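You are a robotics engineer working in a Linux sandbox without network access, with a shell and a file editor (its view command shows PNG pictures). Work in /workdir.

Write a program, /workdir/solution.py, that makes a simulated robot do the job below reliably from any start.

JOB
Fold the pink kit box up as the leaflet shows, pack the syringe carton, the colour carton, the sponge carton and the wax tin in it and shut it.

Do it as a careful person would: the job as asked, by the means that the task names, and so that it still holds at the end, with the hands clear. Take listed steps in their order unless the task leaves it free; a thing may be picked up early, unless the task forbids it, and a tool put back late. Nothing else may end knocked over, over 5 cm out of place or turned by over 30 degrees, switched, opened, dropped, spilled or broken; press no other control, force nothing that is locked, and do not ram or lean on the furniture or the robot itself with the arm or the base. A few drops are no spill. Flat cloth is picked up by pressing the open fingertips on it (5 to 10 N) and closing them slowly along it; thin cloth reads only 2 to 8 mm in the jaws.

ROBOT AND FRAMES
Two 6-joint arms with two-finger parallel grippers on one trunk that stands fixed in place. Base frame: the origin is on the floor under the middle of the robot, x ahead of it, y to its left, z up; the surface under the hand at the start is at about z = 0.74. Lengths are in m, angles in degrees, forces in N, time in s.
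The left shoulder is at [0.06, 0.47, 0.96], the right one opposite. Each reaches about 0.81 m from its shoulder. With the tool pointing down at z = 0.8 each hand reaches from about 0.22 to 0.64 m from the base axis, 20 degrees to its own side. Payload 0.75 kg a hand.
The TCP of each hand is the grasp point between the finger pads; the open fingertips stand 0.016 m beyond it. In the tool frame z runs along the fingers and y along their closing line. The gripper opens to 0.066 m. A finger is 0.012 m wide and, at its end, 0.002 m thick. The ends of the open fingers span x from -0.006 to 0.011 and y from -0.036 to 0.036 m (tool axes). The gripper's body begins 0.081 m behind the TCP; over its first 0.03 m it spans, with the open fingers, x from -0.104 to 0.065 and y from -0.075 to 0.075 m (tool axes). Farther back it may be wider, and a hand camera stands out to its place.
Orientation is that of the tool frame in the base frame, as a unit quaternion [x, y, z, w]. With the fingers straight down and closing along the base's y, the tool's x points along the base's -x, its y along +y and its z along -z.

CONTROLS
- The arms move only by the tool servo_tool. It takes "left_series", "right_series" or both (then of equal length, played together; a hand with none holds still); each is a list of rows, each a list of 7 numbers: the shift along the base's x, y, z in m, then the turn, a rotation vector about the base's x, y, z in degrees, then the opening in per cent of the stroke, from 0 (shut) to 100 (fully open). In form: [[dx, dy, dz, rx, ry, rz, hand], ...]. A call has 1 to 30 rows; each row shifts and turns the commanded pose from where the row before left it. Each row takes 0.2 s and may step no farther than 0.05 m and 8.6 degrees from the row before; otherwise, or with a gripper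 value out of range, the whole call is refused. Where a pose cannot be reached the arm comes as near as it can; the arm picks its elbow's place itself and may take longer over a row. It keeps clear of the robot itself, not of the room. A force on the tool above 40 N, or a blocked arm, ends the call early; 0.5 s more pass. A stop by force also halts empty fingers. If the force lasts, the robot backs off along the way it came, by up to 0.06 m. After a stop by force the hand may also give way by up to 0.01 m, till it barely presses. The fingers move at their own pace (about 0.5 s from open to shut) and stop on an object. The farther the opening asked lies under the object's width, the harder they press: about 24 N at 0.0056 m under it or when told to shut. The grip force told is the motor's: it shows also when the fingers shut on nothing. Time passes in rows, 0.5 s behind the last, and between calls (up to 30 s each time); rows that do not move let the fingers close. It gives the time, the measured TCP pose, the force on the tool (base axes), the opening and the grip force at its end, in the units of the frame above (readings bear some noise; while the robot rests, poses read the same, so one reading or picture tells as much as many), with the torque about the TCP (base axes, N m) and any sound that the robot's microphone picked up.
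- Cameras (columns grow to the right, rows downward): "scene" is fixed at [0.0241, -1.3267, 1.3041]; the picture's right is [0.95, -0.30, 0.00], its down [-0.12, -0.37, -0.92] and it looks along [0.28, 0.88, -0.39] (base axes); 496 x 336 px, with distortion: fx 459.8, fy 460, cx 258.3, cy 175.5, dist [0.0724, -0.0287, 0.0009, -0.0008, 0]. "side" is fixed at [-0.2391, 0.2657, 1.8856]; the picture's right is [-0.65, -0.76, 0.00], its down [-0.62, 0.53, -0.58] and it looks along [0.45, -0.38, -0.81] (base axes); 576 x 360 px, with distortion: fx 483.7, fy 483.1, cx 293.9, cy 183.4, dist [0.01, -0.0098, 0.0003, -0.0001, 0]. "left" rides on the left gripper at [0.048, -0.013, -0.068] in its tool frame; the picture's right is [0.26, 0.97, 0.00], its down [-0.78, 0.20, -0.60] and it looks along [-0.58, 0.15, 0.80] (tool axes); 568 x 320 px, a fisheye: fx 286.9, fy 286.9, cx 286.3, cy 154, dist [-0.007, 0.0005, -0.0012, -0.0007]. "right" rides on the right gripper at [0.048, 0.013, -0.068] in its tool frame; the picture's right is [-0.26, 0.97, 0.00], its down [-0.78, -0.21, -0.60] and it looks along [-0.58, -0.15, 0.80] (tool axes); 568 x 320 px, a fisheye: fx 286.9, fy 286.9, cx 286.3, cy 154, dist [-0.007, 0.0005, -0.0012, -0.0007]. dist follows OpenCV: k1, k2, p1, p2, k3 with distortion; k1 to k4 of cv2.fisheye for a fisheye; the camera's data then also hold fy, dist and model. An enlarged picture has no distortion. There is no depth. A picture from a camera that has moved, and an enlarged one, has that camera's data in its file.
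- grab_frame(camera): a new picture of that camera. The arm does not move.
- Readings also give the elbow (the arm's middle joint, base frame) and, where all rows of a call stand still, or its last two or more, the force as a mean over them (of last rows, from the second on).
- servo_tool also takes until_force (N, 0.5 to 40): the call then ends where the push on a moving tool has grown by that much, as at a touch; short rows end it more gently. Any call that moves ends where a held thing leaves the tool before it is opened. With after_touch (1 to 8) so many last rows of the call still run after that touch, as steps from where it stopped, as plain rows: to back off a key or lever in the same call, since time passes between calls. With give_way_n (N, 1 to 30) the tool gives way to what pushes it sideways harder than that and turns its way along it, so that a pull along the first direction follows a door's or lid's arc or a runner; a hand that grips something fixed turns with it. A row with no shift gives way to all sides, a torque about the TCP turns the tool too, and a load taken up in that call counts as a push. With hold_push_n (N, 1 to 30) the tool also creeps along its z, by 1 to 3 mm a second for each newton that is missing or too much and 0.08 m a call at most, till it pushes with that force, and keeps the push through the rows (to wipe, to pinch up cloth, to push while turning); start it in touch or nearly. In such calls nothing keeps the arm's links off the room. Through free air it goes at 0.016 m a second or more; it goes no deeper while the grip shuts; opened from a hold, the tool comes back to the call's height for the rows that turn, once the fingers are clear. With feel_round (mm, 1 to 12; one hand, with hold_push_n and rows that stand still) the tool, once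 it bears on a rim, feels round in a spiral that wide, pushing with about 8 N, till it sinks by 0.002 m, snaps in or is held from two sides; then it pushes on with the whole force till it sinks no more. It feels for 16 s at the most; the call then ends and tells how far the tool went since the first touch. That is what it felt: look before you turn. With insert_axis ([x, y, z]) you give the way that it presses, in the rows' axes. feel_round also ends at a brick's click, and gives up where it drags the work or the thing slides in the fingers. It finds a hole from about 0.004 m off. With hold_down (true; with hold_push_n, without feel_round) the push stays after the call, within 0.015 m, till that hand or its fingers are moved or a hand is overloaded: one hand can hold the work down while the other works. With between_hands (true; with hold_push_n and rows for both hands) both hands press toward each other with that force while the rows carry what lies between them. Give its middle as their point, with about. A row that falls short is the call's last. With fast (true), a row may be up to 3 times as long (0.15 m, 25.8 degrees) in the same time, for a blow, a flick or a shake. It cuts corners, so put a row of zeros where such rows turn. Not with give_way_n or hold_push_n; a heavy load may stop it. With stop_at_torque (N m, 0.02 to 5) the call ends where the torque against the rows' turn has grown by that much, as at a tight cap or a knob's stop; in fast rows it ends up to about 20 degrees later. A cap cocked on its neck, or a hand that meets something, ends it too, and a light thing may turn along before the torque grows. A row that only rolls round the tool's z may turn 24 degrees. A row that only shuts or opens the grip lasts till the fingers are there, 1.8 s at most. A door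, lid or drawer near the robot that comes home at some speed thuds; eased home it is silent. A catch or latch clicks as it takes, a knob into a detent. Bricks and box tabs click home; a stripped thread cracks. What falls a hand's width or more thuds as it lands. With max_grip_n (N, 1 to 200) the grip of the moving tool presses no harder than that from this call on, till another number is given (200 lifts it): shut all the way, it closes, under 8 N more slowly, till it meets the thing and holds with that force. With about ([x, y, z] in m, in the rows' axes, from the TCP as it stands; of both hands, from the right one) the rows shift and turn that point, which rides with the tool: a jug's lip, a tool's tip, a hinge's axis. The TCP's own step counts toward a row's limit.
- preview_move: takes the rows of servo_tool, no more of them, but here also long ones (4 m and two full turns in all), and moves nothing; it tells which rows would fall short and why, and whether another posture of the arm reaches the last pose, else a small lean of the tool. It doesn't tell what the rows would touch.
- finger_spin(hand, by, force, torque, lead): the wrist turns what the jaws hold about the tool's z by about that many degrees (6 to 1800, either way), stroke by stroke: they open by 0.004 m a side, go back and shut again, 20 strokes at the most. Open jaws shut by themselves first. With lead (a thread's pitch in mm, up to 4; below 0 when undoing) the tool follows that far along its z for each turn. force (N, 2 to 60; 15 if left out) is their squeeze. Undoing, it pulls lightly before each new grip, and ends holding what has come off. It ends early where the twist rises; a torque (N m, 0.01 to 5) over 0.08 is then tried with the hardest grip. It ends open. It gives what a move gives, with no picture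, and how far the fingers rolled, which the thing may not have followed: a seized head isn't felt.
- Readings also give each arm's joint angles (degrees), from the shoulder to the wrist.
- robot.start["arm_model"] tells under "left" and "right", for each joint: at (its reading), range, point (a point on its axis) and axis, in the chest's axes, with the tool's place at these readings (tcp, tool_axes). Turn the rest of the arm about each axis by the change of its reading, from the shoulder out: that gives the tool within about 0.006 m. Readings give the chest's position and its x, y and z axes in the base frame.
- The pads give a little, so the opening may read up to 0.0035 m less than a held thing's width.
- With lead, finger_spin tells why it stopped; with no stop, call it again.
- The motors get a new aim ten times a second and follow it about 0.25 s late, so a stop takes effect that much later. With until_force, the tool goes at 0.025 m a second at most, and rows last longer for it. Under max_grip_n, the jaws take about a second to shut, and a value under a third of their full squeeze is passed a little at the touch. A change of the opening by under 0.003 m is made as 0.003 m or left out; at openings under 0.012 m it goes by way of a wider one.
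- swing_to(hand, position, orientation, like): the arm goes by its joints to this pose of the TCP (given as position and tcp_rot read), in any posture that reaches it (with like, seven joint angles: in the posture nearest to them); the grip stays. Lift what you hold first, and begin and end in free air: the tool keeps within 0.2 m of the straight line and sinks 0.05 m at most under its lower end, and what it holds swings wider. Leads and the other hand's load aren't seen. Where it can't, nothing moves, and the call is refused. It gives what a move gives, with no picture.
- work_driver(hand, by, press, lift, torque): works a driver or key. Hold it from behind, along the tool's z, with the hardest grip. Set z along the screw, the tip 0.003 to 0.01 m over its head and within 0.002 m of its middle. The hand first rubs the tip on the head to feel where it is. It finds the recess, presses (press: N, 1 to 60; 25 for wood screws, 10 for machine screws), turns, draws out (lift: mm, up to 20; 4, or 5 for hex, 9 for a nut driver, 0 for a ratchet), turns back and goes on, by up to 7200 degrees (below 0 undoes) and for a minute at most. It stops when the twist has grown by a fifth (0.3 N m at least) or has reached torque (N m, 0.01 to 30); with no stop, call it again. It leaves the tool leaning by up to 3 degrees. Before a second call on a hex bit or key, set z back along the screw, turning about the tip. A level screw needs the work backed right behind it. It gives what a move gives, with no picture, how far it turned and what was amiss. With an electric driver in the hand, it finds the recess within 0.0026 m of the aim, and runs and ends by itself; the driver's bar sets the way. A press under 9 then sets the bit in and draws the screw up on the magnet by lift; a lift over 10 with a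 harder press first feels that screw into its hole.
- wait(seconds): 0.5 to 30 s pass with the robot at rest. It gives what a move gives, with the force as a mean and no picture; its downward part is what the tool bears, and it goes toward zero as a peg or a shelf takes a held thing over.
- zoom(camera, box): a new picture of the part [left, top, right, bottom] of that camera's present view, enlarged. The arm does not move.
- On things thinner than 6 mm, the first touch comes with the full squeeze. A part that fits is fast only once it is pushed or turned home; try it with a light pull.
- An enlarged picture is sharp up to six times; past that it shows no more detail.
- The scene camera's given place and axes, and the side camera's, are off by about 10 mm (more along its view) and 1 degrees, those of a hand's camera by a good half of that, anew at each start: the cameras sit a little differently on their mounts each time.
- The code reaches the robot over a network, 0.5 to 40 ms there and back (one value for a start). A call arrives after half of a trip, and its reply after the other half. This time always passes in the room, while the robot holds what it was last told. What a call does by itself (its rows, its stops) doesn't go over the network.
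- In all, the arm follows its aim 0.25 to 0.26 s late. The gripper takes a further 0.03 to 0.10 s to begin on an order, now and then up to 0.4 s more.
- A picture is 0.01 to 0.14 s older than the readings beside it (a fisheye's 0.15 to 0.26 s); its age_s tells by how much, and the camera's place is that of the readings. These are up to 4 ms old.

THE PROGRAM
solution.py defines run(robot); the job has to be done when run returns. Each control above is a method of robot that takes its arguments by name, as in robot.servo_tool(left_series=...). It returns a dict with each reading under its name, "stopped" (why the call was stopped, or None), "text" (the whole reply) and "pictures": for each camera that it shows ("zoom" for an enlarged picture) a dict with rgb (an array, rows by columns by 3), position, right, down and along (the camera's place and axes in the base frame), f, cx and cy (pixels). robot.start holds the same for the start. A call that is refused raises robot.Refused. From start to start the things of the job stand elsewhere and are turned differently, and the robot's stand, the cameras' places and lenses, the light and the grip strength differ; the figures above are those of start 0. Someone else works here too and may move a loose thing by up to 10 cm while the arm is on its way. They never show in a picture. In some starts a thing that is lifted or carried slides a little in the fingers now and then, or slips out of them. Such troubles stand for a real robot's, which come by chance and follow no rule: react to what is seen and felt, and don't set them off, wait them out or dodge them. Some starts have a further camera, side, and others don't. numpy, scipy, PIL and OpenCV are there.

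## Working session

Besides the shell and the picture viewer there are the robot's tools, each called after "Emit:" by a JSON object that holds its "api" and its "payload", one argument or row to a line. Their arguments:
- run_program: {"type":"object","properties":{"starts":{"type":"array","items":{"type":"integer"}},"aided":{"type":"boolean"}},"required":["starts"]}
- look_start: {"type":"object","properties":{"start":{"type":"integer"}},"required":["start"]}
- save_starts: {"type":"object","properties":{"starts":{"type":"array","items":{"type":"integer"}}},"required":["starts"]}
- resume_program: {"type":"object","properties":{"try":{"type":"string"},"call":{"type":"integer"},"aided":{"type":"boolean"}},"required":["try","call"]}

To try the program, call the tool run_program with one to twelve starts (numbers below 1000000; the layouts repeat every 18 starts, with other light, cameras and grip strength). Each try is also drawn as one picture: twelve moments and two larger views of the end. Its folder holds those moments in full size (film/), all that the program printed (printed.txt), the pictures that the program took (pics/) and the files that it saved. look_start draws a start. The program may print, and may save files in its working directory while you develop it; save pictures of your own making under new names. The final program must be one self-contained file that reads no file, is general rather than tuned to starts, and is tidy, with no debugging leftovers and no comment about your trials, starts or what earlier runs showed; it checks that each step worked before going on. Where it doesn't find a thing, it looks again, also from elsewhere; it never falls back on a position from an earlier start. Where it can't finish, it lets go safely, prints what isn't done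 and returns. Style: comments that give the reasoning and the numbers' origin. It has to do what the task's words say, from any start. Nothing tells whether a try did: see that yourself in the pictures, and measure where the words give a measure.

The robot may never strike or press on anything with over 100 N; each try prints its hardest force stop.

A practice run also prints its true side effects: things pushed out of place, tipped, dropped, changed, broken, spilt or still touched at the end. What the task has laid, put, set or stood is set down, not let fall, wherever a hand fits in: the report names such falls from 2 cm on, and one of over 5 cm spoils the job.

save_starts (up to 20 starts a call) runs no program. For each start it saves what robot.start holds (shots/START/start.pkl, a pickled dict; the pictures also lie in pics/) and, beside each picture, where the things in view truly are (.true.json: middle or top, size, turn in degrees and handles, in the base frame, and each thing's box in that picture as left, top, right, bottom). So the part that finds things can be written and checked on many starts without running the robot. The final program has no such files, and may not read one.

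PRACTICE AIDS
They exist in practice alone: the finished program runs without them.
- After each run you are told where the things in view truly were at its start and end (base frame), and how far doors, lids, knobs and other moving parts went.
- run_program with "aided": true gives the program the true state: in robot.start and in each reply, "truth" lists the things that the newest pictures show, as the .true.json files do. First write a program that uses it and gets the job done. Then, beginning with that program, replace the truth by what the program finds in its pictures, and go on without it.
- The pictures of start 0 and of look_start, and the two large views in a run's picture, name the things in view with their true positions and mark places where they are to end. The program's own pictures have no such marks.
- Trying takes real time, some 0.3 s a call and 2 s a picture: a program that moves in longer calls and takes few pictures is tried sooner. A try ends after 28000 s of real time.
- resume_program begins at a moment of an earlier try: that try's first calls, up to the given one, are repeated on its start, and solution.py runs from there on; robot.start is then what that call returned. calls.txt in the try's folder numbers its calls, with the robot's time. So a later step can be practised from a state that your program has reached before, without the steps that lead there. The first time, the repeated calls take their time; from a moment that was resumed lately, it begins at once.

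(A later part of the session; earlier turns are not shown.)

```bash
cd /workdir && cat src/d_things.py src/e_arm.py
```

```text
# ------------------------------------------------------------------- the other things on the table

class Item:
    """One of the four things to pack, told from the others by its colour and its size."""

    def __init__(self, name, size, hue, saturation, slot, grips):
        self.name, self.size, self.hue, self.saturation = name, np.array(size, float), hue, saturation
        self.slot, self.grips = slot, grips
        self.round = size[0] == size[1]
        self.pose = None  # of the middle of its underside, x along its length
        self.packed = False
        corners = self.outline()
        self.rim = corners if self.round else np.concatenate(np.linspace(corners, np.roll(corners, 1, 0), 5)[1:])

    def outline(self, size=None):
        """Its corners on the table, in its own frame."""
        a, b, _ = (self.size if size is None else size) / 2
        if self.round:
            return np.c_[a * unit(np.arange(0, 360, 15)), np.zeros(24)]
        return np.array([(a, b, 0), (-a, b, 0), (-a, -b, 0), (a, -b, 0)])

    def sightings(self, view, box, floor=0.0):
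        """(misfit in mm, pose) for each patch of its colour, were it the item lying at a height."""
        hue, saturation, value = cv2.split(cv2.cvtColor(view.smooth * view.arm.balance / 255, cv2.COLOR_RGB2HSV))
        mask = np.uint8((abs(wrap(hue - self.hue[0])) < self.hue[1]) & (saturation > self.saturation[0])
                        & (value > 0.14) & ~view.blind)
        _, specks, sizes, _ = cv2.connectedComponentsWithStats(mask)
        rows, columns = np.nonzero(mask & (sizes[specks, cv2.CC_STAT_AREA] > 12))
        eye, rays = view.pose[:3, 3], view.rays(np.c_[columns, rows])
        ground = eye + rays * (floor - eye[2]) / np.minimum(rays[:, 2:], -0.01)
        on_card = np.isfinite(first_hit(panel_frames(box.angles), *(apply(inv(box.pose), P) for P in (eye, ground))))
        keep = (rays[:, 2] < -0.35) & (saturation[rows, columns] > np.take(self.saturation, on_card))
        rows, columns, ground = rows[keep], columns[keep], ground[keep, :2]
        # A white label covers most of the top, so coloured parts within 44 mm are joined up.
        cells = tuple(np.clip((ground - eye[:2]) / 4 + 300, 0, 599).astype(int).T)
        plan = np.zeros((600, 600), np.uint8)
        plan[cells] = 1
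        patches = cv2.connectedComponents(cv2.dilate(plan, np.ones((11, 11))))[1][cells]
        beside_robot = cv2.dilate(np.uint8(view.blind), np.ones((5, 5)))[rows, columns] > 0
        ways, found = unit(np.arange(0, 360, 10)), []
        for k in np.flatnonzero(np.bincount(patches) > 60):
            # The patch's shadow on the table, lit from the lens, must reach as far in each
            # direction as that of the item's bottom and top, unless the fingers cut it off there.
            shadow = ground[patches == k] @ ways.T
            extent, whole = shadow.max(0), ~beside_robot[patches == k][shadow.argmax(0)]
            grow = (eye[2] - floor) / (eye[2] - floor - self.size[2])

            def misfit(x):
                bottom = apply(planar(*x[:3]), self.outline())[:, :2]
                both = np.r_[bottom, eye[:2] + (bottom - eye[:2]) * grow]
                over = extent - (both @ ways.T).max(0) - x[3]
                return np.r_[np.where(whole | (over > 0), over, 0), 3 * x[3]]

            middle = shadow.mean(0)[[0, 9]]
            start = min(([*middle, yaw, 0] for yaw in range(0, 180, 15)), key=lambda x: misfit(x).std())
            best = least_squares(misfit, start, max_nfev=20)
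            cut = 1 - whole.mean()
            found.append((np.sqrt((best.fun ** 2).mean()) + 8 * cut, shift(0, 0, floor) @ planar(*best.x[:3])))
        return found


def kit_items():
    """Sizes as measured on pictures. A slot is (u, v, heading of the length) in the box; the slots
    leave 6 mm or more round each thing. Grips are the headings of the closing line in the thing's
    own frame that fit the jaws, the one used for packing first.
    """
    return [Item('colour carton', (72, 42, 19), (354, 10), (0.45, 0.68), (0, 20, 90), (90,)),
            Item('syringe carton', (125, 30, 19), (217, 12), (0.36, 0.36), (0, -49, 0), (90,)),
            Item('wax tin', (48, 48, 19), (163, 17), (0.22, 0.22), (-51, 12, 0), (90, 0, 45, 135)),
            Item('sponge carton', (56, 40, 19), (45, 12), (0.28, 0.35), (50, 10, 90), (0, 90))]


def white_balance(views, box):
    """Gains that take a camera's colour cast away: the card is then (1, 0.70, 0.80) in hue."""
    card = [np.array([[1, 0.7, 0.8]])]
    for view in views:
        colours, hidden = view.colours_at(apply(box.pose, grid(np.arange(-80, 81, 8), np.arange(-250, 151, 8), [CARD])[:, :, 0]))
        card.append(colours[~hidden] / (colours[~hidden, :1] + 1))
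    return np.float32(card[0][0] / np.median(np.concatenate(card), 0))


class Leaflet:
    """The leaning sheet behind the blank, found by triangulating its print."""

    SIZE = (420, 306)  # width, and height along the sheet, measured on pictures

    def __init__(self, views):
        P = self._raised_points(views)
        rng, best = np.random.default_rng(0), np.zeros(len(P), bool)
        for _ in range(400 if len(P) > 3 else 0):
            a, b, c = P[rng.choice(len(P), 3, replace=False)]
            n = np.cross(b - a, c - a)
            n *= -np.sign(n[0]) / (norm(n) + 1e-9)
            on = abs((P - a) @ n) < 3
            if n[0] < -0.5 and 0.1 < n[2] < 0.8 and on.sum() > best.sum():
                best = on
        if best.sum() < 25:
            raise Trouble('the leaflet was not found')
        P = P[best]
        n = np.linalg.svd(P - P.mean(0), full_matrices=False)[2][2]
        n *= -np.sign(n[0])
        along = np.cross(n, Z) / norm(n[:2])
        up = np.cross(along, n)
        foot = P.mean(0) - up * P[:, 2].mean() / up[2]
        ends = np.sort((P - foot) @ along)[[2, -3]]
        # If only a part of the print was seen, the rest of the sheet may lie to either side.
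        self.half = max(self.SIZE[0] - 25 - np.ptp(ends) / 2, np.ptp(ends) / 2 + 20)
        self.pose = frame(np.c_[along, up, n], foot + along * ends.mean())

    @staticmethod
    def _raised_points(views):
        sift, matcher, features, points = cv2.SIFT_create(), cv2.BFMatcher(), [], [np.zeros((0, 3))]
        for view in views:
            keys, looks = sift.detectAndCompute(cv2.cvtColor(view.rgb, cv2.COLOR_RGB2GRAY), np.uint8(~view.blind))
            if len(keys) > 10:
                features.append((view.pose[:3, 3], view.rays(np.array([k.pt for k in keys])), looks))
        for (a, rays_a, looks_a), (b, rays_b, looks_b) in itertools.combinations(features, 2):
            pairs = [(m.queryIdx, m.trainIdx) for m, second in matcher.knnMatch(looks_a, looks_b, 2)
                     if m.distance < 0.8 * second.distance]
            i, j = np.array(pairs, int).reshape(-1, 2).T
            n = np.cross(rays_a[i], rays_b[j])
            spread = norm(n, axis=1) + 1e-9
            P = a + rays_a[i] * ((np.cross(b - a, rays_b[j]) * n).sum(1) / spread ** 2)[:, None]
            meet = (abs(n @ (b - a)) / spread < 3) & (spread > 0.15)
            points.append(P[meet & (P > (350, -750, 25)).all(1) & (P < (950, 250, 400)).all(1)])
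        return np.concatenate(points)

    def distance(self, P):
        """How far points are from the sheet and the stand behind it."""
        x, y, z = np.moveaxis(apply(inv(self.pose), P), -1, 0)
        beyond = np.stack([abs(x) - self.half, y - self.SIZE[1], z], -1)
        return norm(np.maximum(beyond, 0), axis=-1) + np.minimum(beyond.max(-1), 0)


class TableMap:
    """Where the table top is bare, in cells of 4 mm."""

    CELLS = grid(np.arange(120, 760, 4), np.arange(-700, 520, 4), [0])[:, :, 0].astype(float)

    def __init__(self, views, box, items):
        covered = panel_at(apply(inv(box.pose), self.CELLS)) >= 0
        ring = (cv2.dilate(np.uint8(covered), np.ones((13, 13))) > cv2.dilate(np.uint8(covered), np.ones((5, 5))))
        votes = np.zeros(covered.shape)
        for arm in {view.arm for view in views}:
            seen = []
            for view in (v for v in views if v.arm is arm):
                colours, hidden = view.colours_at(self.CELLS)
                sight = view.pose[:3, 3] - self.CELLS
                steep = sight[..., 2] / norm(sight, axis=-1)
                total = colours.sum(-1, keepdims=True) + 1
                seen.append((np.concatenate([colours / total, np.log(total)], -1), ~hidden * (steep > 0.4) * steep ** 2))
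            # Each camera has a colour cast of its own; the table's colour is that round the blank.
            samples = np.concatenate([colours[ring & (weight > 0)] for colours, weight in seen])
            for colours, weight in seen if len(samples) else ():
                off = abs(colours - np.median(samples, 0))
                votes += weight * np.where((off[..., :3].max(-1) < 0.028) & (off[..., 3] < 0.8), 1, -1)
        # The blank and the four things will not stay; under and right beside them is table.
        bare = np.uint8((votes > 0) | (cv2.dilate(np.uint8(covered), np.ones((5, 5))) > 0))
        for item in items:
            corners = apply(item.pose, item.outline(item.size + 40))
            cv2.fillPoly(bare, [np.round((corners - self.CELLS[0, 0])[:, 1::-1] / 4).astype(np.int32)], 1)
        bare = cv2.medianBlur(bare, 5)
        self.spare = 4 * cv2.distanceTransform(bare, cv2.DIST_L2, 3)

    def room(self, P):
        """How far points are from the nearest place that is not bare table."""
        i = np.clip(np.round((P - self.CELLS[0, 0])[..., :2] / 4), 0, np.array(self.spare.shape) - 1).astype(int)
        return self.spare[i[..., 0], i[..., 1]]


# ---------------------------------------------------------------------------------------- the arms

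# Measured on the robot, from the shoulder out: how stiffly each motor holds its aim (N m per
# degree), and by how many degrees friction leaves it short of it.
STIFFNESS = np.array([1.6, 4.0, 3.6, 0.75, 1.2, 0.2])
FRICTION = np.array([0.37, 0.8, 0.33, 0.22, 0.18, 0.33])
# The hand's outermost points in the tool frame: the ends of the fingers' rail, the bracket, the
# camera, the fingers' roots and the wrist. The first three follow the sizes given in the task.
HULL = np.array([(x, y, z) for xs, ys, zs in (((-14, 14), (-75, 75), (-81, -111)),
                                              ((-104,), (-22, 22), (-81, -130)),
                                              ((65,), (-25, 25), (-68, -100)),
                                              ((-22, 28), (-60, 60), (-40,)),
                                              ((-35, 35), (-35, 35), (-200,)))
                 for x in xs for y in ys for z in zs], float)
PLATFORM = np.array([170.0, 90.0])  # x and z of the front upper edge of the robot's own platform
NO_PUSH = np.zeros(3)


class Arm:
    """One arm, moved by the true pose of its tool.

    The true joint angles are the read ones plus `offset`. The rows of servo_tool are steps of a
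    commanded pose that cannot be read, so `aim` keeps book of it. Each aim lies beyond its goal by
    the friction, and by what the soft joints give under the force that the tool is to exert.
    """

    def __init__(self, rig, side):
        self.rig, self.side = rig, side
        self.offset = np.zeros(6)
        picture = rig.readings['pictures'][side]
        u, _, v = np.linalg.svd(np.column_stack([picture[k] for k in ('right', 'down', 'along')]))
        self.mount = inv(self.read_pose) @ frame(u @ v, np.multiply(picture['position'], 1000) - TABLE * Z)
        self.balance = np.ones(3, np.float32)
        self.opening = self.width
        self.finger = 0  # which fingertip bears the load: +-1 as in hand(), 0 for the middle
        self.forget()

    def forget(self):
        """After a stop, the robot's aim is where the arm stands."""
        self.aim, self.goal, self.trust = self.read_pose, self.pose, 0
        self.lag, self.load, self.trim = np.zeros(6), NO_PUSH, np.zeros(3)

    def reading(self, name):
        return np.array(self.rig.readings['%s_%s' % (self.side, name)], float)

    @property
    def read_pose(self):
        R = Rotation.from_quat(self.reading('tcp_rot')).as_matrix()
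        return frame(R, self.reading('position') * 1000 - TABLE * Z)

    @property
    def q(self):
        return joints(self.side, self.read_pose)

    @property
    def pose(self):
        return forward(self.side, self.q + self.offset)

    @property
    def width(self):
        return float(self.reading('gripper_width')) * 1000

    @property
    def miss(self):
        """From the fingertips to where they should be."""
        return apply(self.goal, TIP) - apply(self.pose, TIP)

    def look(self):
        return View(self.rig.call('grab_frame', camera=self.side)['pictures'][self.side], self)

    def room(self, M, push=NO_PUSH):
        """How many mm the arm has to spare at a pose (or many), pushing with a force."""
        q = joints(self.side, M) - self.offset
        q = q + torques(self.side, q, TIP, push) / STIFFNESS
        # By preview_move, the robot refuses aims with the wrist beyond 598 mm, with the hand near
        # the arm's own foot, or with HULL within 6 mm of PLATFORM.
        aim = forward(self.side, q)
        spare = [593 - norm(wrist(self.side, P), axis=-1) for P in (M, aim)]
        spare.append(norm((apply(M[..., None, :, :], HULL) - SHOULDER[self.side])[..., :2], axis=-1).min(-1) - 140)
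        for P, keep in ((M, 0), (aim, 9)):
            beyond = apply(P[..., None, :, :], HULL)[..., ::2] - PLATFORM
            gap = np.where((beyond > 0).all(-1), norm(beyond, axis=-1), beyond.max(-1))
            spare.append(gap.min(-1) - keep)
        # Joint limits, and the straight wrist at which the forearm would spin; 1 degree is 3 mm.
        spare += [3 * (168 - abs(q[..., 3])), 3 * (168 - abs(q[..., 5])),
                  3 * (q[..., 4] - 12), 3 * (122 - q[..., 4]), 3 * (165 - q[..., 2])]
        if self.rig.leaflet:
            spare.append(self.rig.leaflet.distance(apply(M[..., None, :, :], HULL)).min(-1) - 8)
        return np.min(spare, 0)

    def _split(self, M):
        """Tip, lean and yaw: in these terms paths are straight and never wind the wrist up."""
        sideways = np.cross(M[:3, 2], Z)
        lean = sideways / (norm(sideways) + 1e-12) * np.degrees(np.arctan2(norm(sideways), -M[2, 2]))
        upright = Rotation.from_rotvec(-lean, degrees=True).as_matrix() @ M[:3, :3] @ DOWN
        middle = -45 if self.side == 'left' else 45
        return np.r_[apply(M, TIP), lean, wrap(heading(upright[:, 0]) - middle) + middle]

    def _path(self, poses, openings, step, turn):
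        a, was, path = self._split(self.goal), self.opening, []
        for M, opening in zip(poses, openings):
            b = self._split(M)
            count = int(max(norm(b[:3] - a[:3]) / step, norm(b[3:] - a[3:]) / turn, 0.01) - 1e-6) + 1
            for k in np.arange(1, count + 1) / count:
                x = a + (b - a) * k
                R = Rotation.from_rotvec(x[3:6], degrees=True).as_matrix() @ rot(Z, x[6]) @ DOWN
                path.append((frame(R, x[:3] - R @ TIP), was + (opening - was) * k))
            a, was = b, opening
        return path

    def move(self, poses, opening=None, push=None, step=25, turn=6, rest=0, **options):
        """Runs through poses, then rests for some rows. Returns why the robot stopped, or None.

        `opening` is one width, taken up at once, or one for each pose. The force that the tool
        exerts goes over to `push` along the way. `step` and `turn` are the most for a row.
        """
        poses = np.reshape(poses, (-1, 4, 4))
        if np.ndim(opening) == 0:
            self.opening = self.opening if opening is None else opening
            opening = [self.opening] * len(poses)
        path = self._path(poses, opening, step, turn)
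        loads = np.linspace(self.load, self.load if push is None else push, len(path) + 1)[1:]
        plan = [(*point, load) for point, load in zip(path, loads)]
        plan += plan[-1:] * rest
        if (norm(wrist(self.side, poses), axis=-1) > 600).any():
            raise Trouble('the %s arm does not reach its goal' % self.side)
        for first in range(0, len(plan), 30):
            rows = [self._row(*point) for point in plan[first:first + 30]]
            reply = self.rig.call('servo_tool', **{self.side + '_series': rows}, **options)
            stopped = reply['stopped'] or ('it fell short' if norm(self.miss) > 35 else None)
            if stopped:
                self.forget()
                return stopped
        return None

    def _row(self, M, opening, load):
        q = joints(self.side, M)
        # Friction changes sides as soon as a joint's goal has moved by a tenth of a degree.
        self.lag = np.clip(self.lag + (q - joints(self.side, self.goal)) / 0.06, -1, 1)
        q = q - self.offset
        point = TIP + Y * self.finger * min(opening + 3, OPEN) / 2
        aim = forward(self.side, q + FRICTION * self.lag + torques(self.side, q, point, load) / STIFFNESS)
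        way = aim[:3, 3] + self.trim - self.aim[:3, 3]
        turn = Rotation.from_matrix(aim[:3, :3] @ self.aim[:3, :3].T).as_rotvec(degrees=True)
        part = min(1, 49 / (norm(way) + 1e-9), 8.5 / (norm(turn) + 1e-9))  # a row's limits
        R = Rotation.from_rotvec(turn * part, degrees=True).as_matrix()
        self.aim = frame(R @ self.aim[:3, :3], self.aim[:3, 3] + way * part)
        self.goal, self.opening, self.load = M, opening, load
        return np.r_[way * part / 1000, turn * part, np.clip(100 * opening / OPEN, 0, 100)].tolist()

    def reach(self, poses, opening=None, within=None, **options):
        """Moves through free air and comes to rest, with `within` that near to the last pose."""
        poses = np.reshape(poses, (-1, 4, 4))
        for attempt in range(5):
            self.goal, self.load, self.trim = self.pose, NO_PUSH, np.zeros(3)
            stopped = self.move(poses, opening, rest=3, **options)
            if stopped and (attempt or 'force' in stopped or 'blocked' in stopped):
                raise Trouble('the %s arm was stopped: %s' % (self.side, stopped))
            if stopped:
                poses = poses[np.argmin(norm(poses[:, :3, 3] - self.pose[:3, 3], axis=1)):]
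                continue
            # Nothing touches the tool, so what a moved joint misses by is an error in the books.
            wrong = (self.q + self.offset - joints(self.side, self.goal)) * abs(self.lag)
            self.aim = forward(self.side, joints(self.side, self.aim) + wrong * (0.6 if self.trust else 1))
            self.trust += 1
            if within is None or norm(self.miss) < within or attempt > 2:
                return
            poses = poses[-1:]

    def make_up(self, rows=2):
        """Under load: aims farther by most of what the tips still miss, by 12 mm in all at most."""
        self.trim = self.trim + 0.7 * self.miss
        self.trim *= min(1, 12 / (norm(self.trim) + 1e-9))
        if rows:
            self.move([self.goal] * rows)

    def travel(self, M, height, opening=None, within=None):
        """Goes to a pose by way of a height that clears whatever lies between."""
        ends = [self.pose, M]
        over = [shift(0, 0, max(0, height - apply(P, TIP)[2])) @ P for P in ends]
        near = norm(ends[0][:2, 3] - M[:2, 3]) < 15 and norm(untwist(inv(ends[0]) @ M)[3:]) < 10
        self.reach([M] if near else [*over, M], opening, within, step=35, turn=7)

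    def grip(self, opening, force=200, rows=6):
        """Opens or shuts the jaws in place; under a force limit they need over a second."""
        return self.move([self.goal] * rows, opening, max_grip_n=force)


class Rig:
    """The robot: its latest readings, its two arms, and the leaflet that they must keep clear of."""

    def __init__(self, robot):
        self.robot, self.readings, self.leaflet, self.clicks = robot, robot.start, None, 0
        self.left, self.right = Arm(self, 'left'), Arm(self, 'right')
        self.arms = (self.left, self.right)

    def call(self, name, **arguments):
        try:
            reply = getattr(self.robot, name)(**arguments)
        except self.robot.Refused as refusal:
            raise Trouble('the robot refused %s: %s' % (name, refusal)) from refusal
        if 'left_position' in reply:
            self.readings = reply
        self.clicks += str(reply.get('heard')).count('click')
        return reply

    def wait(self, seconds):
        self.call('wait', seconds=float(seconds))


def looking_at(target, distance, yaw=0, lean=0, toward=0):
    """Tool pose whose camera has the target in the part of its picture that the fingers leave free."""
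    R = hand((0, 0, 0), yaw, lean, toward)[:3, :3]
    # The lens sits at (48, 0, -68); that free part lies 22 degrees ahead of the fingers' axis.
    return frame(R, np.asarray(target, float) - R @ ((48, 0, -68) + distance * rot(Y, -22) @ Z))


class Calibration:
    """Joint offsets and camera mounts that make all pictures of the resting box agree."""

    def __init__(self, rig, views):
        self.arms = rig.arms
        self.mounts, weights = [], []
        for arm in self.arms:
            mount, information = fit_mount([v for v in views if v.arm is arm])
            arm.mount = mount
            self.mounts.append(mount)
            # Offsets are 1 to 2 degrees a joint.
            weights.append(np.block([[np.eye(6) / 1.7, np.zeros((6, 6))],
                                     [np.zeros((6, 6)), np.linalg.cholesky(information).T]]))
        self.weights = np.array(weights)
        self.x = np.zeros((2, 12))
        self.places, self.sightings = [], []

    def begin(self, pose):
        """Starts a series of pictures during which the box stays where it is."""
        self.places.append([*pose[:2, 3], heading(pose[:, 0])])

    def add(self, view, fit):
        C = inv(view.pose) @ fit.pose
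        # The fit's own doubt, and 0.4 mm and 0.08 degrees that the joints add from pose to pose.
        doubt = inv(fit.information + np.diag(np.r_[np.full(6, 1e-4), np.full(len(NAMES), 1.0)]))[:6, :6]
        swing = np.eye(6)
        swing[:3, 3:] = np.radians(np.cross(inv(C)[:3, 3], np.eye(3))).T
        doubt += swing @ np.diag(np.repeat([0.4, 0.08], 3) ** 2) @ swing.T
        self.sightings.append((self.arms.index(view.arm), view.q, len(self.places) - 1, inv(C),
                               np.linalg.cholesky(inv(doubt)).T))

    def _misfits(self, x):
        own, places = x[:24].reshape(2, 12), x[24:].reshape(-1, 3)
        mounts = [remount(mount, part[6:]) for mount, part in zip(self.mounts, own)]
        out = [(self.weights @ own[..., None]).ravel()]
        for k, q, place, seen, weight in self.sightings:
            camera = forward(self.arms[k].side, q + own[k, :6]) @ mounts[k]
            misfit = weight @ untwist(seen @ inv(camera) @ planar(*places[place]))
            # A picture that disagrees with the rest by far counts for little.
            out.append(misfit / (1 + (misfit ** 2).sum() / 30) ** 0.25)
        return np.concatenate(out)

    def solve(self):
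        """Sets the arms' calibration and returns the box's pose."""
        x = least_squares(self._misfits, np.r_[self.x.ravel(), np.ravel(self.places)], max_nfev=12).x
        self.x, self.places = x[:24].reshape(2, 12), list(x[24:].reshape(-1, 3))
        for arm, mount, part in zip(self.arms, self.mounts, self.x):
            arm.offset, arm.mount = part[:6], remount(mount, part[6:])
            arm.goal = arm.pose
        return planar(*self.places[-1])
```

```bash
cd /workdir && cat src/f_bench.py src/g_mover.py
```

```text
# ----------------------------------------------------------------------------- looking and finding

class Bench:
    """The scene as it is known, and the ways of looking at it."""

    def __init__(self, robot):
        self.rig = Rig(robot)
        self.left, self.right = self.rig.arms
        self.box, self.items = Box(), kit_items()
        self.calibration, self.table, self.views = None, None, []

    def other(self, arm):
        return self.right if arm is self.left else self.left

    def fly(self, arm, M, opening=None, within=None):
        """Takes a hand to a pose in the world, over the box and the things."""
        arm.travel(M, max(self.box.top, 20) + 35, opening, within)

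    def park(self, arm):
        """Takes an arm to its own side, out of the other's way."""
        M = hand((290, 340 if arm is self.left else -400, 230))
        if norm(arm.pose[:3, 3] - M[:3, 3]) > 30:
            self.fly(arm, M, OPEN)

    def look_round(self):
        """Pictures of the whole table; leaning toward the robot, a camera sees the far side."""
        views = []
        for arm in self.rig.arms:
            self.park(arm)
        for arm, places in ((self.left, (330, 110)), (self.right, (-380, -160))):
            for y, lean in zip(np.repeat(places, 2), (-25, 18, 18, -25)):
                self.fly(arm, hand((300, y, 260), 0, lean), OPEN)
                views.append(arm.look())
            self.park(arm)
        return views

    def survey(self):
        """Finds the flat blank, calibrates the arms on it, and maps what else is on the table."""
        for arm in self.rig.arms:
            arm.travel(hand((290, 340 if arm is self.left else -400, 260)), 260, OPEN)
        self.views = self.look_round()
        self.calibration = Calibration(self.rig, self.views)
        self.box.pose = search_box(self.views, self.box.angles, planar(400, -150, 0), 320, 60)
        self.calibration.begin(self.box.pose)
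        for view in sorted(self.views, key=self._blank_in_view, reverse=True)[:4]:
            self.calibrate_by(view)
        if not self.calibration.sightings:
            raise Trouble('the flat box was not found')
        for arm in (self.right, self.left):
            if self.calibrate(arm) < 2:
                raise Trouble('the %s camera did not make out the flat box' % arm.side)
            arm.balance = white_balance([v for v in self.views if v.arm is arm], self.box)
            self.park(arm)
        self.rig.leaflet = Leaflet(self.views)
        for item in self.items:
            if not self.sight(item, self.views, 2.5):
                self.find(item)
        self.table = TableMap(self.views, self.box, self.items)

    def _blank_in_view(self, view):
        return (~view.colours_at(apply(self.box.pose, RIM_POINT)[None])[1]).sum()

    def calibrate_by(self, view):
        """Adds a picture to the calibration if it shows the box well."""
        box, sigma = self.box, np.r_[25, 25, 15, 4, 4, 4, np.clip(self.box.doubt, 0.3, 2)]
        fit = Fit(view, box.pose, box.angles, sigma)
        if fit.share < 0.75:
            fit = max(fit, Fit(view, search_box([view], box.angles, box.pose, 80, 15), box.angles, sigma),
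                      key=lambda f: f.found.sum())
        # The first fit's search was drawn to its guess; this one starts from the answer.
        fit = Fit(view, fit.pose, box.angles, np.minimum(sigma, [4] * 3 + [1] * 3 + [2] * len(NAMES)))
        if fit.share < 0.65 or fit.found.sum() < 80:
            return False
        self.calibration.add(view, fit)
        box.pose = self.calibration.solve()
        return True

    def calibrate(self, arm):
        """Looks at the box's near end with the hand turned and leant in ways as it will be at work."""
        s, good = (1 if arm is self.left else -1), 0
        for u, v, distance, yaw, lean, toward in (
                (0, 100, 270, 0, 0, 0), (60, 90, 220, -90, 15, 90), (-60, 100, 200, 0, 40, 90),
                (0, 120, 210, 90, 25, 45), (60, 60, 230, -45, 30, 180), (-80, 110, 190, 0, 25, 20),
                (0, 90, 330, -60, 35, 100), (0, 110, 280, 30, 45, 110), (0, 130, 340, 0, 30, 120),
                (0, 150, 380, -90, 30, 90), (0, 150, 400, -45, 45, 130)):
            v += 50 * (arm is self.right)
            M = self.box.pose @ looking_at((u, s * v, 0), distance, s * yaw, lean, s * toward)
            # The leaflet stands behind the blank and leans away from it.
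            tip = apply(M, TIP)
            if arm.room(M) > 0 and tip[0] < self.box.pose[0, 3] + 60 and apply(inv(self.box.pose), tip)[0] < 60:
                arm.travel(M, 120, OPEN)
                self.views.append(arm.look())
                good += self.calibrate_by(self.views[-1])
            if good == 6:
                break
        return good

    def viewpoints(self, arm, target, distance):
        """Poses from which an arm can look at a point, the plainest first and each unlike the last."""
        home = heading(SHOULDER[arm.side] - target)
        options = grid([0, 60], [0, 45, -45, 90, -90], [0, 15, 30, 45], [home, 180, 0]).reshape(-1, 4)
        options = options[np.argsort(abs(options[:, :3]) @ (0.4, 0.3, 1), kind='stable')]
        poses = np.array([looking_at(target, distance + more, *turns) for more, *turns in options])
        others = apply(self.other(arm).pose, HULL)
        apart = norm(apply(poses[:, None], HULL)[:, :, None] - others, axis=-1).min((1, 2))
        eyes = []
        for M in poses[(arm.room(poses) > 0) & (apart > 90) & (apply(poses, TIP)[:, 2] > self.box.top + 30)]:
            eye = apply(M, arm.mount[:3, 3])
            if all(norm(eye - before) > 90 for before in eyes):
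                eyes.append(eye)
                yield M

    def observe(self, arm, *names, at=None):
        """Looks at the box from above until it is made out and the named creases are measured."""
        box, wanted = self.box, [INDEX[name] for name in names]
        if at is None:
            at = np.mean([box.points(n, CORNERS[INDEX[n]]).mean(0) for n in names or ['base']], 0) * (0.8, 0.9, 1)
        seen = False
        for _, M in zip(range(4), self.viewpoints(arm, apply(box.pose, at), 260)):
            self.fly(arm, M, OPEN)
            seen |= box.update(arm.look())
            if seen and (box.doubt[wanted] < 1.5).all():
                return
        if not seen or (box.doubt[wanted] > 4).any():
            raise Trouble('the %s camera did not make out the %s' % (arm.side, ' and '.join(names) or 'box'))

    def sight(self, item, views, worst):
        """Takes the item's pose from its best sighting in some pictures, if one is good enough."""
        found = [(misfit + (0 if item.pose is None else 0.004 * norm(M[:2, 3] - item.pose[:2, 3])), M)
                 for view in views for misfit, M in item.sightings(view, self.box)
                 if misfit < worst and 150 < M[0, 3] < 760 and -600 < M[1, 3] < 420]
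        if found:
            item.pose = min(found, key=lambda f: f[0])[1]
        return bool(found)

    def find(self, item, arm=None):
        """Looks for an item where it was last seen, and failing that all over the table."""
        for attempt in range(3):
            if item.pose is not None:
                looker = arm or (self.left if item.pose[1, 3] > -100 else self.right)
                self.park(self.other(looker))
                for _ in range(2):
                    # A partial sighting only tells where to look next.
                    for _, M in zip(range(2), self.viewpoints(looker, item.pose[:3, 3], 260)):
                        self.fly(looker, M, OPEN)
                        view = looker.look()
                        if self.sight(item, [view], 2.5 + attempt):
                            return
                    if not self.sight(item, [view], 9):
                        break
            self.sight(item, self.look_round(), 9)
        raise Trouble('the %s was not found' % item.name)


# ------------------------------------------------------------------------------------ moving things

# What the flat blank and the low fingers round it take up of the table: half width, v from, v to.
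WORK_AREA = np.array([(155, -320, 165), (105, -320, 195), (50, -320, 245)])
BOX_AREA = np.array([(150, -320, 105)])  # the same once the front wall is up
ITEM_GRIP = 8  # N: ample for things of some tens of grams, and gentle on light cartons


def beyond_area(area, B, P):
    """How far points P (world) lie outside an area round the box at pose(s) B; the least of them."""
    u, v, _ = np.moveaxis(apply(inv(B)[..., None, :, :], P), -1, 0)
    return np.min([np.max([abs(u) - half, low - v, v - high], 0) for half, low, high in area], 0).min(-1)


def between(A, B, count):
    """Poses on the table, evenly from A to B."""
    a, b = ([*M[:2, 3], heading(M[:, 0])] for M in (A, B))
    return planar(*np.linspace(a, b, count).T)


class Mover(Bench):
    """Moves the things and the box to where the arms can work on them."""

    def __init__(self, robot):
        super().__init__(robot)
        self.site = None  # where the box is to be for the work that needs both arms

    # ---- things

    def grasps(self, item, packing=False):
        """Tool poses in the item's frame, the width that each grips, and how awkward each is."""
        slack = (0, 25, -25) if item.size[0] > 100 and not packing else (0,)
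        grips = item.grips if item.round or not packing else item.grips[:1]
        leans, rolls = ((0, 10, -10), (0,)) if packing else ((0, 15, -15, 30, -30, 42, -42), (0, 13, -13))
        poses, widths, costs = [], [], []
        for grip, flip, lean, roll, along in itertools.product(grips, (0, 180), leans, rolls, slack):
            width = item.size[1] if item.round or grip else item.size[0]
            R = rot(Z, grip + flip - 90) @ rot(X, roll) @ rot(Y, lean) @ DOWN
            # The fingertips end 5 mm above the table, the last 16 mm of the pads round the middle.
            tip = (along, 0, 5 + (width / 2 + 6) * np.sin(np.radians(abs(roll)))) + 8 * R[:, 2] * (1, 1, 0)
            M = frame(R, tip - R @ TIP)
            if apply(M, HULL[HULL[:, 2] < -60])[:, 2].min() > 28:
                poses.append(M)
                widths.append(width)
                costs.append(abs(lean) * 0.4 + abs(roll) * 1.2 + abs(along) * 0.3 + (width > 50) * 5)
        return np.array(poses), np.array(widths), np.array(costs)

    def clear_of_others(self, item, P):
        """How far points (..., n, 3) are from the other things and from the box; the least of them."""
        spare = [np.full(P.shape[:-1], 100.0)]
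        for thing in self.items:
            if thing is not item:
                spare.append((abs(apply(inv(thing.pose), P)[..., :2]) - thing.size[:2] / 2).max(-1))
        corners = self.box.corners
        area = [(abs(corners[:, 0]).max(), corners[:, 1].min(), corners[:, 1].max())]
        return np.minimum(np.min(spare, (0, -1)), beyond_area(area, self.box.pose, P[..., None, :]).min(-1) + 6)

    def grasp_room(self, arm, item, M, width):
        """Room for the arm, and for its open fingers beside the item, at world poses M."""
        fingers = grid([-8, 14], [-1, 1], [8]).reshape(-1, 3)
        fingers = fingers * np.stack(np.broadcast_arrays(1, np.minimum(width + 16, OPEN) / 2 + 7, 1), -1)[..., None, :]
        spare = self.clear_of_others(item, apply(M[..., None, :, :], fingers))
        return np.minimum(np.minimum(arm.room(M), arm.room(shift(0, 0, 70) @ M)), 2 * spare)

    def best_grasp(self, arm, item, packing=False):
        """(pose in the item's frame, width) of the arm's best grasp, or None."""
        G, widths, costs = self.grasps(item, packing)
        room = self.grasp_room(arm, item, item.pose @ G, widths)
        k = np.argmax(np.minimum(room, 12) - costs - 1000 * (room < 0))
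        return (G[k], widths[k]) if room[k] >= 0 else None

    def free_spot(self, arm, item, grasp, width, keep_free):
        """Where the arm best sets the item down: out of the way and handy for the left hand, or
        failing that nearer to the left arm. Returns None if there is no such place.
        """
        places = grid(np.arange(200, 640, 12), np.arange(-120, 400, 12), np.arange(0, 360, 30)).reshape(-1, 3)
        places = places[norm(places[:, :2] - SHOULDER['left'][:2], axis=1) < 620]
        B = planar(*places.T)
        rim = apply(B[:, None], item.rim)
        # Other things are kept far enough off for a finger to fit between.
        spare = np.minimum(self.table.room(rim).min(-1) - 10, self.clear_of_others(item, rim) - 24)
        B, rim, spare = B[spare > 0], rim[spare > 0], spare[spare > 0]
        spare = np.minimum(spare, self.grasp_room(arm, item, B @ grasp, width))
        G, widths, costs = self.grasps(item, True)
        handy = self.grasp_room(self.left, item, B[:, None] @ G[costs < 9], widths[costs < 9]).max(-1) - 4
        away = np.min([beyond_area(area, M, rim) for area, M in keep_free], 0)
        # Things go as far out of the way as they can without taking the room of those to follow.
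        score = (np.minimum(spare, 8) + np.minimum(handy, 8) + np.minimum(away, 15) + 100 * (away > 0) * (handy > 0)
                 - 0.01 * norm(B[:, :2, 3] - item.pose[:2, 3], axis=1) - 1000 * (spare < 0))
        if len(B) == 0 or score.max() < -500:
            return None
        return B[score.argmax()]

    def pick(self, arm, item, grasp, width, floor=0.0):
        """Takes the item, unless a last look shows that it has been moved. Tells if it is held."""
        opening = min(width + 16, OPEN)
        self.park(self.other(arm))
        self.fly(arm, shift(0, 0, 50) @ item.pose @ grasp, OPEN)
        before = item.pose
        if not self.sight(item, [arm.look()], 6.5) or norm(item.pose[:2, 3] - before[:2, 3]) > 12:
            return False
        # The outline does not tell a thing's ends apart, nor the tin's turn.
        turned = 0 if item.round else wrap(heading(item.pose[:, 0]) - heading(before[:, 0]), 180)
        item.pose = planar(*item.pose[:2, 3], heading(before[:, 0]) + turned)
        M = shift(0, 0, floor) @ item.pose @ grasp
        if abs(turned) > 15 or arm.room(M) < -4:
            return False
        arm.reach(shift(0, 0, 22) @ M, opening, within=1.5)
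        arm.reach(M, step=8)
        arm.grip(0, ITEM_GRIP, rows=9)
        if abs(arm.width - width + 1) < 6:
            return True
        self.let_go(arm, opening)
        return False

    def let_go(self, arm, opening):
        arm.grip(opening, rows=3)
        arm.reach(shift(0, 0, 60) @ arm.pose, step=12)

    def bring(self, arm, item, grasp, width, target, height):
        """Carries the held item with its underside at a height, and sets it down at the target."""
        M = target @ grasp
        over = [shift(0, 0, height + apply(grasp, TIP)[2] - apply(P, TIP)[2]) @ P for P in (arm.goal, M)]
        for poses, step in ((over[:1], 10), (over[1:], 15), ([shift(0, 0, 9) @ M], 8)):
            arm.reach(poses, within=1.5, step=step, turn=5)
            if abs(arm.width - width + 1) > 7:
                item.pose = planar(*apply(arm.pose, TIP)[:2], 0)
                self.let_go(arm, OPEN)
                return False
        arm.move([M] * 3, step=3)
        item.pose = planar(*target[:2, 3], heading(target[:, 0]))
        self.let_go(arm, min(width + 10, OPEN))
        return True

    def stow(self, item, keep_free):
        """Gets an item out of the areas given, to where the left hand can take it for packing."""
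        def done():
            rim = apply(item.pose, item.rim)
            return (min(beyond_area(area, M, rim) for area, M in keep_free) > -4
                    and self.best_grasp(self.left, item, True))

        for _ in range(7):
            if done():
                return
            self.find(item)
            for arm in self.rig.arms if not done() else ():
                grasp = self.best_grasp(arm, item)
                spot = grasp and self.free_spot(arm, item, *grasp, keep_free)
                if spot is not None and norm(untwist(inv(spot) @ item.pose)) > 15:
                    height = 32 + (self.box.top if self.box.top > 10 else 0)
                    if self.pick(arm, item, *grasp):
                        self.bring(arm, item, *grasp, spot, height)
                    self.find(item)
                    break
            else:
                break
        if not done():
            raise Trouble('the %s could not be put out of the way' % item.name)

    def make_way(self, area, poses):
        """Stows every loose thing that lies in the area round any of these poses of the box."""
        keep_free = [(area, M) for M in poses] + [(WORK_AREA if self.box['wall top'] < 70 else BOX_AREA, self.site)]
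        for item in sorted(self.items, key=lambda item: norm(item.pose[:3, 3] - SHOULDER['left'])):
            if not item.packed:
                self.stow(item, keep_free)

    # ---- the box

    def work(self, arm, poses, opening=None, push=None, **options):
        """Arm.move with poses and force in the box frame."""
        B = self.box.pose
        return arm.move(B @ np.asarray(poses), opening, None if push is None else B[:3, :3] @ push, **options)

    def hover(self, arm, M, opening):
        """Goes to a pose of the box frame and looks; if the box has been moved, goes after it."""
        for _ in range(3):
            before = self.box.pose
            self.fly(arm, before @ M, opening)
            if not self.box.update(arm.look()):
                self.observe(arm)
                if norm(untwist(inv(before) @ self.box.pose)) < 4:
                    return self.fly(arm, self.box.pose @ M, opening)
            elif norm(untwist(inv(before) @ self.box.pose)) < 8:
                return None
            if arm.room(self.box.pose @ M) < 0:
                break
        raise Trouble('the box is not where it was')

    def press(self, arm, pose_at, force, lean=0):
        """Sets the fingertips down on flat card, pose_at(height of the tips), and keeps them pressed.

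        The aim first goes as far under the card as the soft arm needs for that force; the robot's
        own control, which pushes along the fingers, then only has to trim it.
        """
        arm.reach(self.box.pose @ pose_at(8), within=1.5)
        self.work(arm, [pose_at(z) for z in (5.5, CARD, CARD, CARD, CARD)], push=force)
        self.work(arm, [pose_at(CARD)] * 3, **holding(-force[2] - 2, lean))

    def lift_off(self, arm, height=70):
        """Takes the force off before moving away: a pressed tip would drag the card along."""
        M = arm.goal
        arm.move([M, shift(0, 0, 2) @ M, shift(0, 0, 5) @ M], push=NO_PUSH)
        arm.trust = arm.finger = 0
        arm.reach(shift(0, 0, height) @ arm.pose)

    def room_at(self, B, needs):
        """The least room, with the box at pose(s) B, for it and for (arm, pose, force) in its frame."""
        corners = apply(B[..., None, :, :], self.box.corners)
        spare = [self.rig.leaflet.distance(corners).min(-1) - 10, corners[..., 0].min(-1) - 110,
                 self.table.room(apply(B[..., None, :, :], grid([-75, 75], [-200, 70], [0]).reshape(-1, 3))).min(-1) - 5]
        return np.min(spare + [arm.room(B @ M, B[..., :3, :3] @ push) for arm, M, push in needs], 0)

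    def best_place(self, needs, near, yaws=tuple(range(-20, 21, 4))):
        """The box's pose with the most room, up to 18 mm, and of those the nearest to a given one."""
        places = grid(np.arange(280, 480, 10), np.arange(-300, 100, 10), yaws).reshape(-1, 3)
        B = planar(*places.T)
        room = self.room_at(B, needs)
        way = norm((places - (*near[:2, 3], heading(near[:, 0]))) * (1, 1, 4), axis=1)
        k = np.argmax(np.minimum(room, 18) - 0.08 * way - 100 * (room < 0))
        if room[k] < -3:
            raise Trouble('there is no place for the box at which the arms can do the next step')
        return B[k]

    def ensure(self, needs):
        """Moves the box, and things in its way, until it lies where these poses can be taken."""
        area = WORK_AREA if self.box['wall top'] < 70 else BOX_AREA
        for attempt in range(6):
            box = self.box
            if self.room_at(box.pose, needs) > (0 if attempt < 3 else -5):
                return self.make_way(area, [box.pose])
            if max(box['near side'], box['far side']) > 65:
                target = self.best_place(needs, between(box.pose, self.site, 4)[2])
                move = self.carry
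            else:
                target = self.best_place(needs, box.pose, [heading(box.pose[:, 0])])
                move = self.drag
            self.make_way(area, between(box.pose, target, 5))
            move(target)
        raise Trouble('the box could not be moved to where the arms can work on it')

    def _best_hold(self, holds, target):
        """Of (cost, arm, pose, force), the one with room for the longest part of the way."""
        way = between(self.box.pose, target, 7)
        rooms = np.array([np.minimum.accumulate(arm.room(way @ M, push)) for _, arm, M, push in holds])
        k = np.argmax(100 * (rooms > 0).sum(1) + np.clip(rooms[:, -1], 0, 15) - [hold[0] for hold in holds])
        if rooms[k, 1] <= 0:
            raise Trouble('neither arm can move the box')
        return holds[k][1], holds[k][2], way[(rooms[k] > 0).sum() - 1]

    def drag(self, target):
        """Slides the flat blank under two pressed fingertips: card grips them better than the table."""
        down = -14 * Z
        arm, M, target = self._best_hold(
            [(abs(v + 60) / 10 + lean / 5, arm, hand((0, v, 0), 0, lean, 180), down)
             for arm in self.rig.arms for v in (-60, 0, -150, 60) for lean in (0, 25)], target)
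        self.park(self.other(arm))
        self.hover(arm, shift(0, 0, 60) @ M, OPEN)
        self.press(arm, lambda z: shift(0, 0, z) @ M, down)
        way = (target @ M - self.box.pose @ M)[:3, 3]
        arm.move([arm.goal] * 2, push=down + 6 * way / (norm(way) + 1e-9))
        arm.move(target @ shift(0, 0, CARD) @ M, step=5, **holding(12))
        self.lift_off(arm)
        self.box.pose = target
        self.observe(arm)

    def carry(self, target):
        """Slides and turns the box by a raised side, held by its faces 20 mm below its top."""
        holds = []
        for name, s in (('near side', -1), ('far side', 1)):
            if self.box[name] > 65:
                for arm, v, yaw in itertools.product(self.rig.arms, (0, -40, 40), (90, -90)):
                    tip = self.box.points(name, (s * 118, v, CARD / 2))
                    holds.append((abs(v) / 8, arm, hand(tip, yaw, s * (90 - self.box[name])), NO_PUSH))
        arm, M, target = self._best_hold(holds, target)
        self.park(self.other(arm))
        self.hover(arm, M @ shift(0, 0, -70), OPEN)
        arm.reach(self.box.pose @ M @ shift(0, 0, -30), 36)
        arm.reach(self.box.pose @ M, within=2, step=12)
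        arm.grip(0, 16, rows=7)
        arm.reach(between(self.box.pose, target, 3)[1:] @ shift(0, 0, 2) @ M, step=10, turn=3)
        arm.reach(target @ M, within=2)
        self.box.pose = target
        arm.grip(30, rows=3)
        arm.reach(target @ M @ shift(0, 0, -50), step=15)
        self.observe(arm)


def holding(force, lean=0):
    """Options under which the robot keeps a downward force, also after the call."""
    return {'hold_push_n': float(force * np.cos(np.radians(lean))), 'hold_down': True}
```

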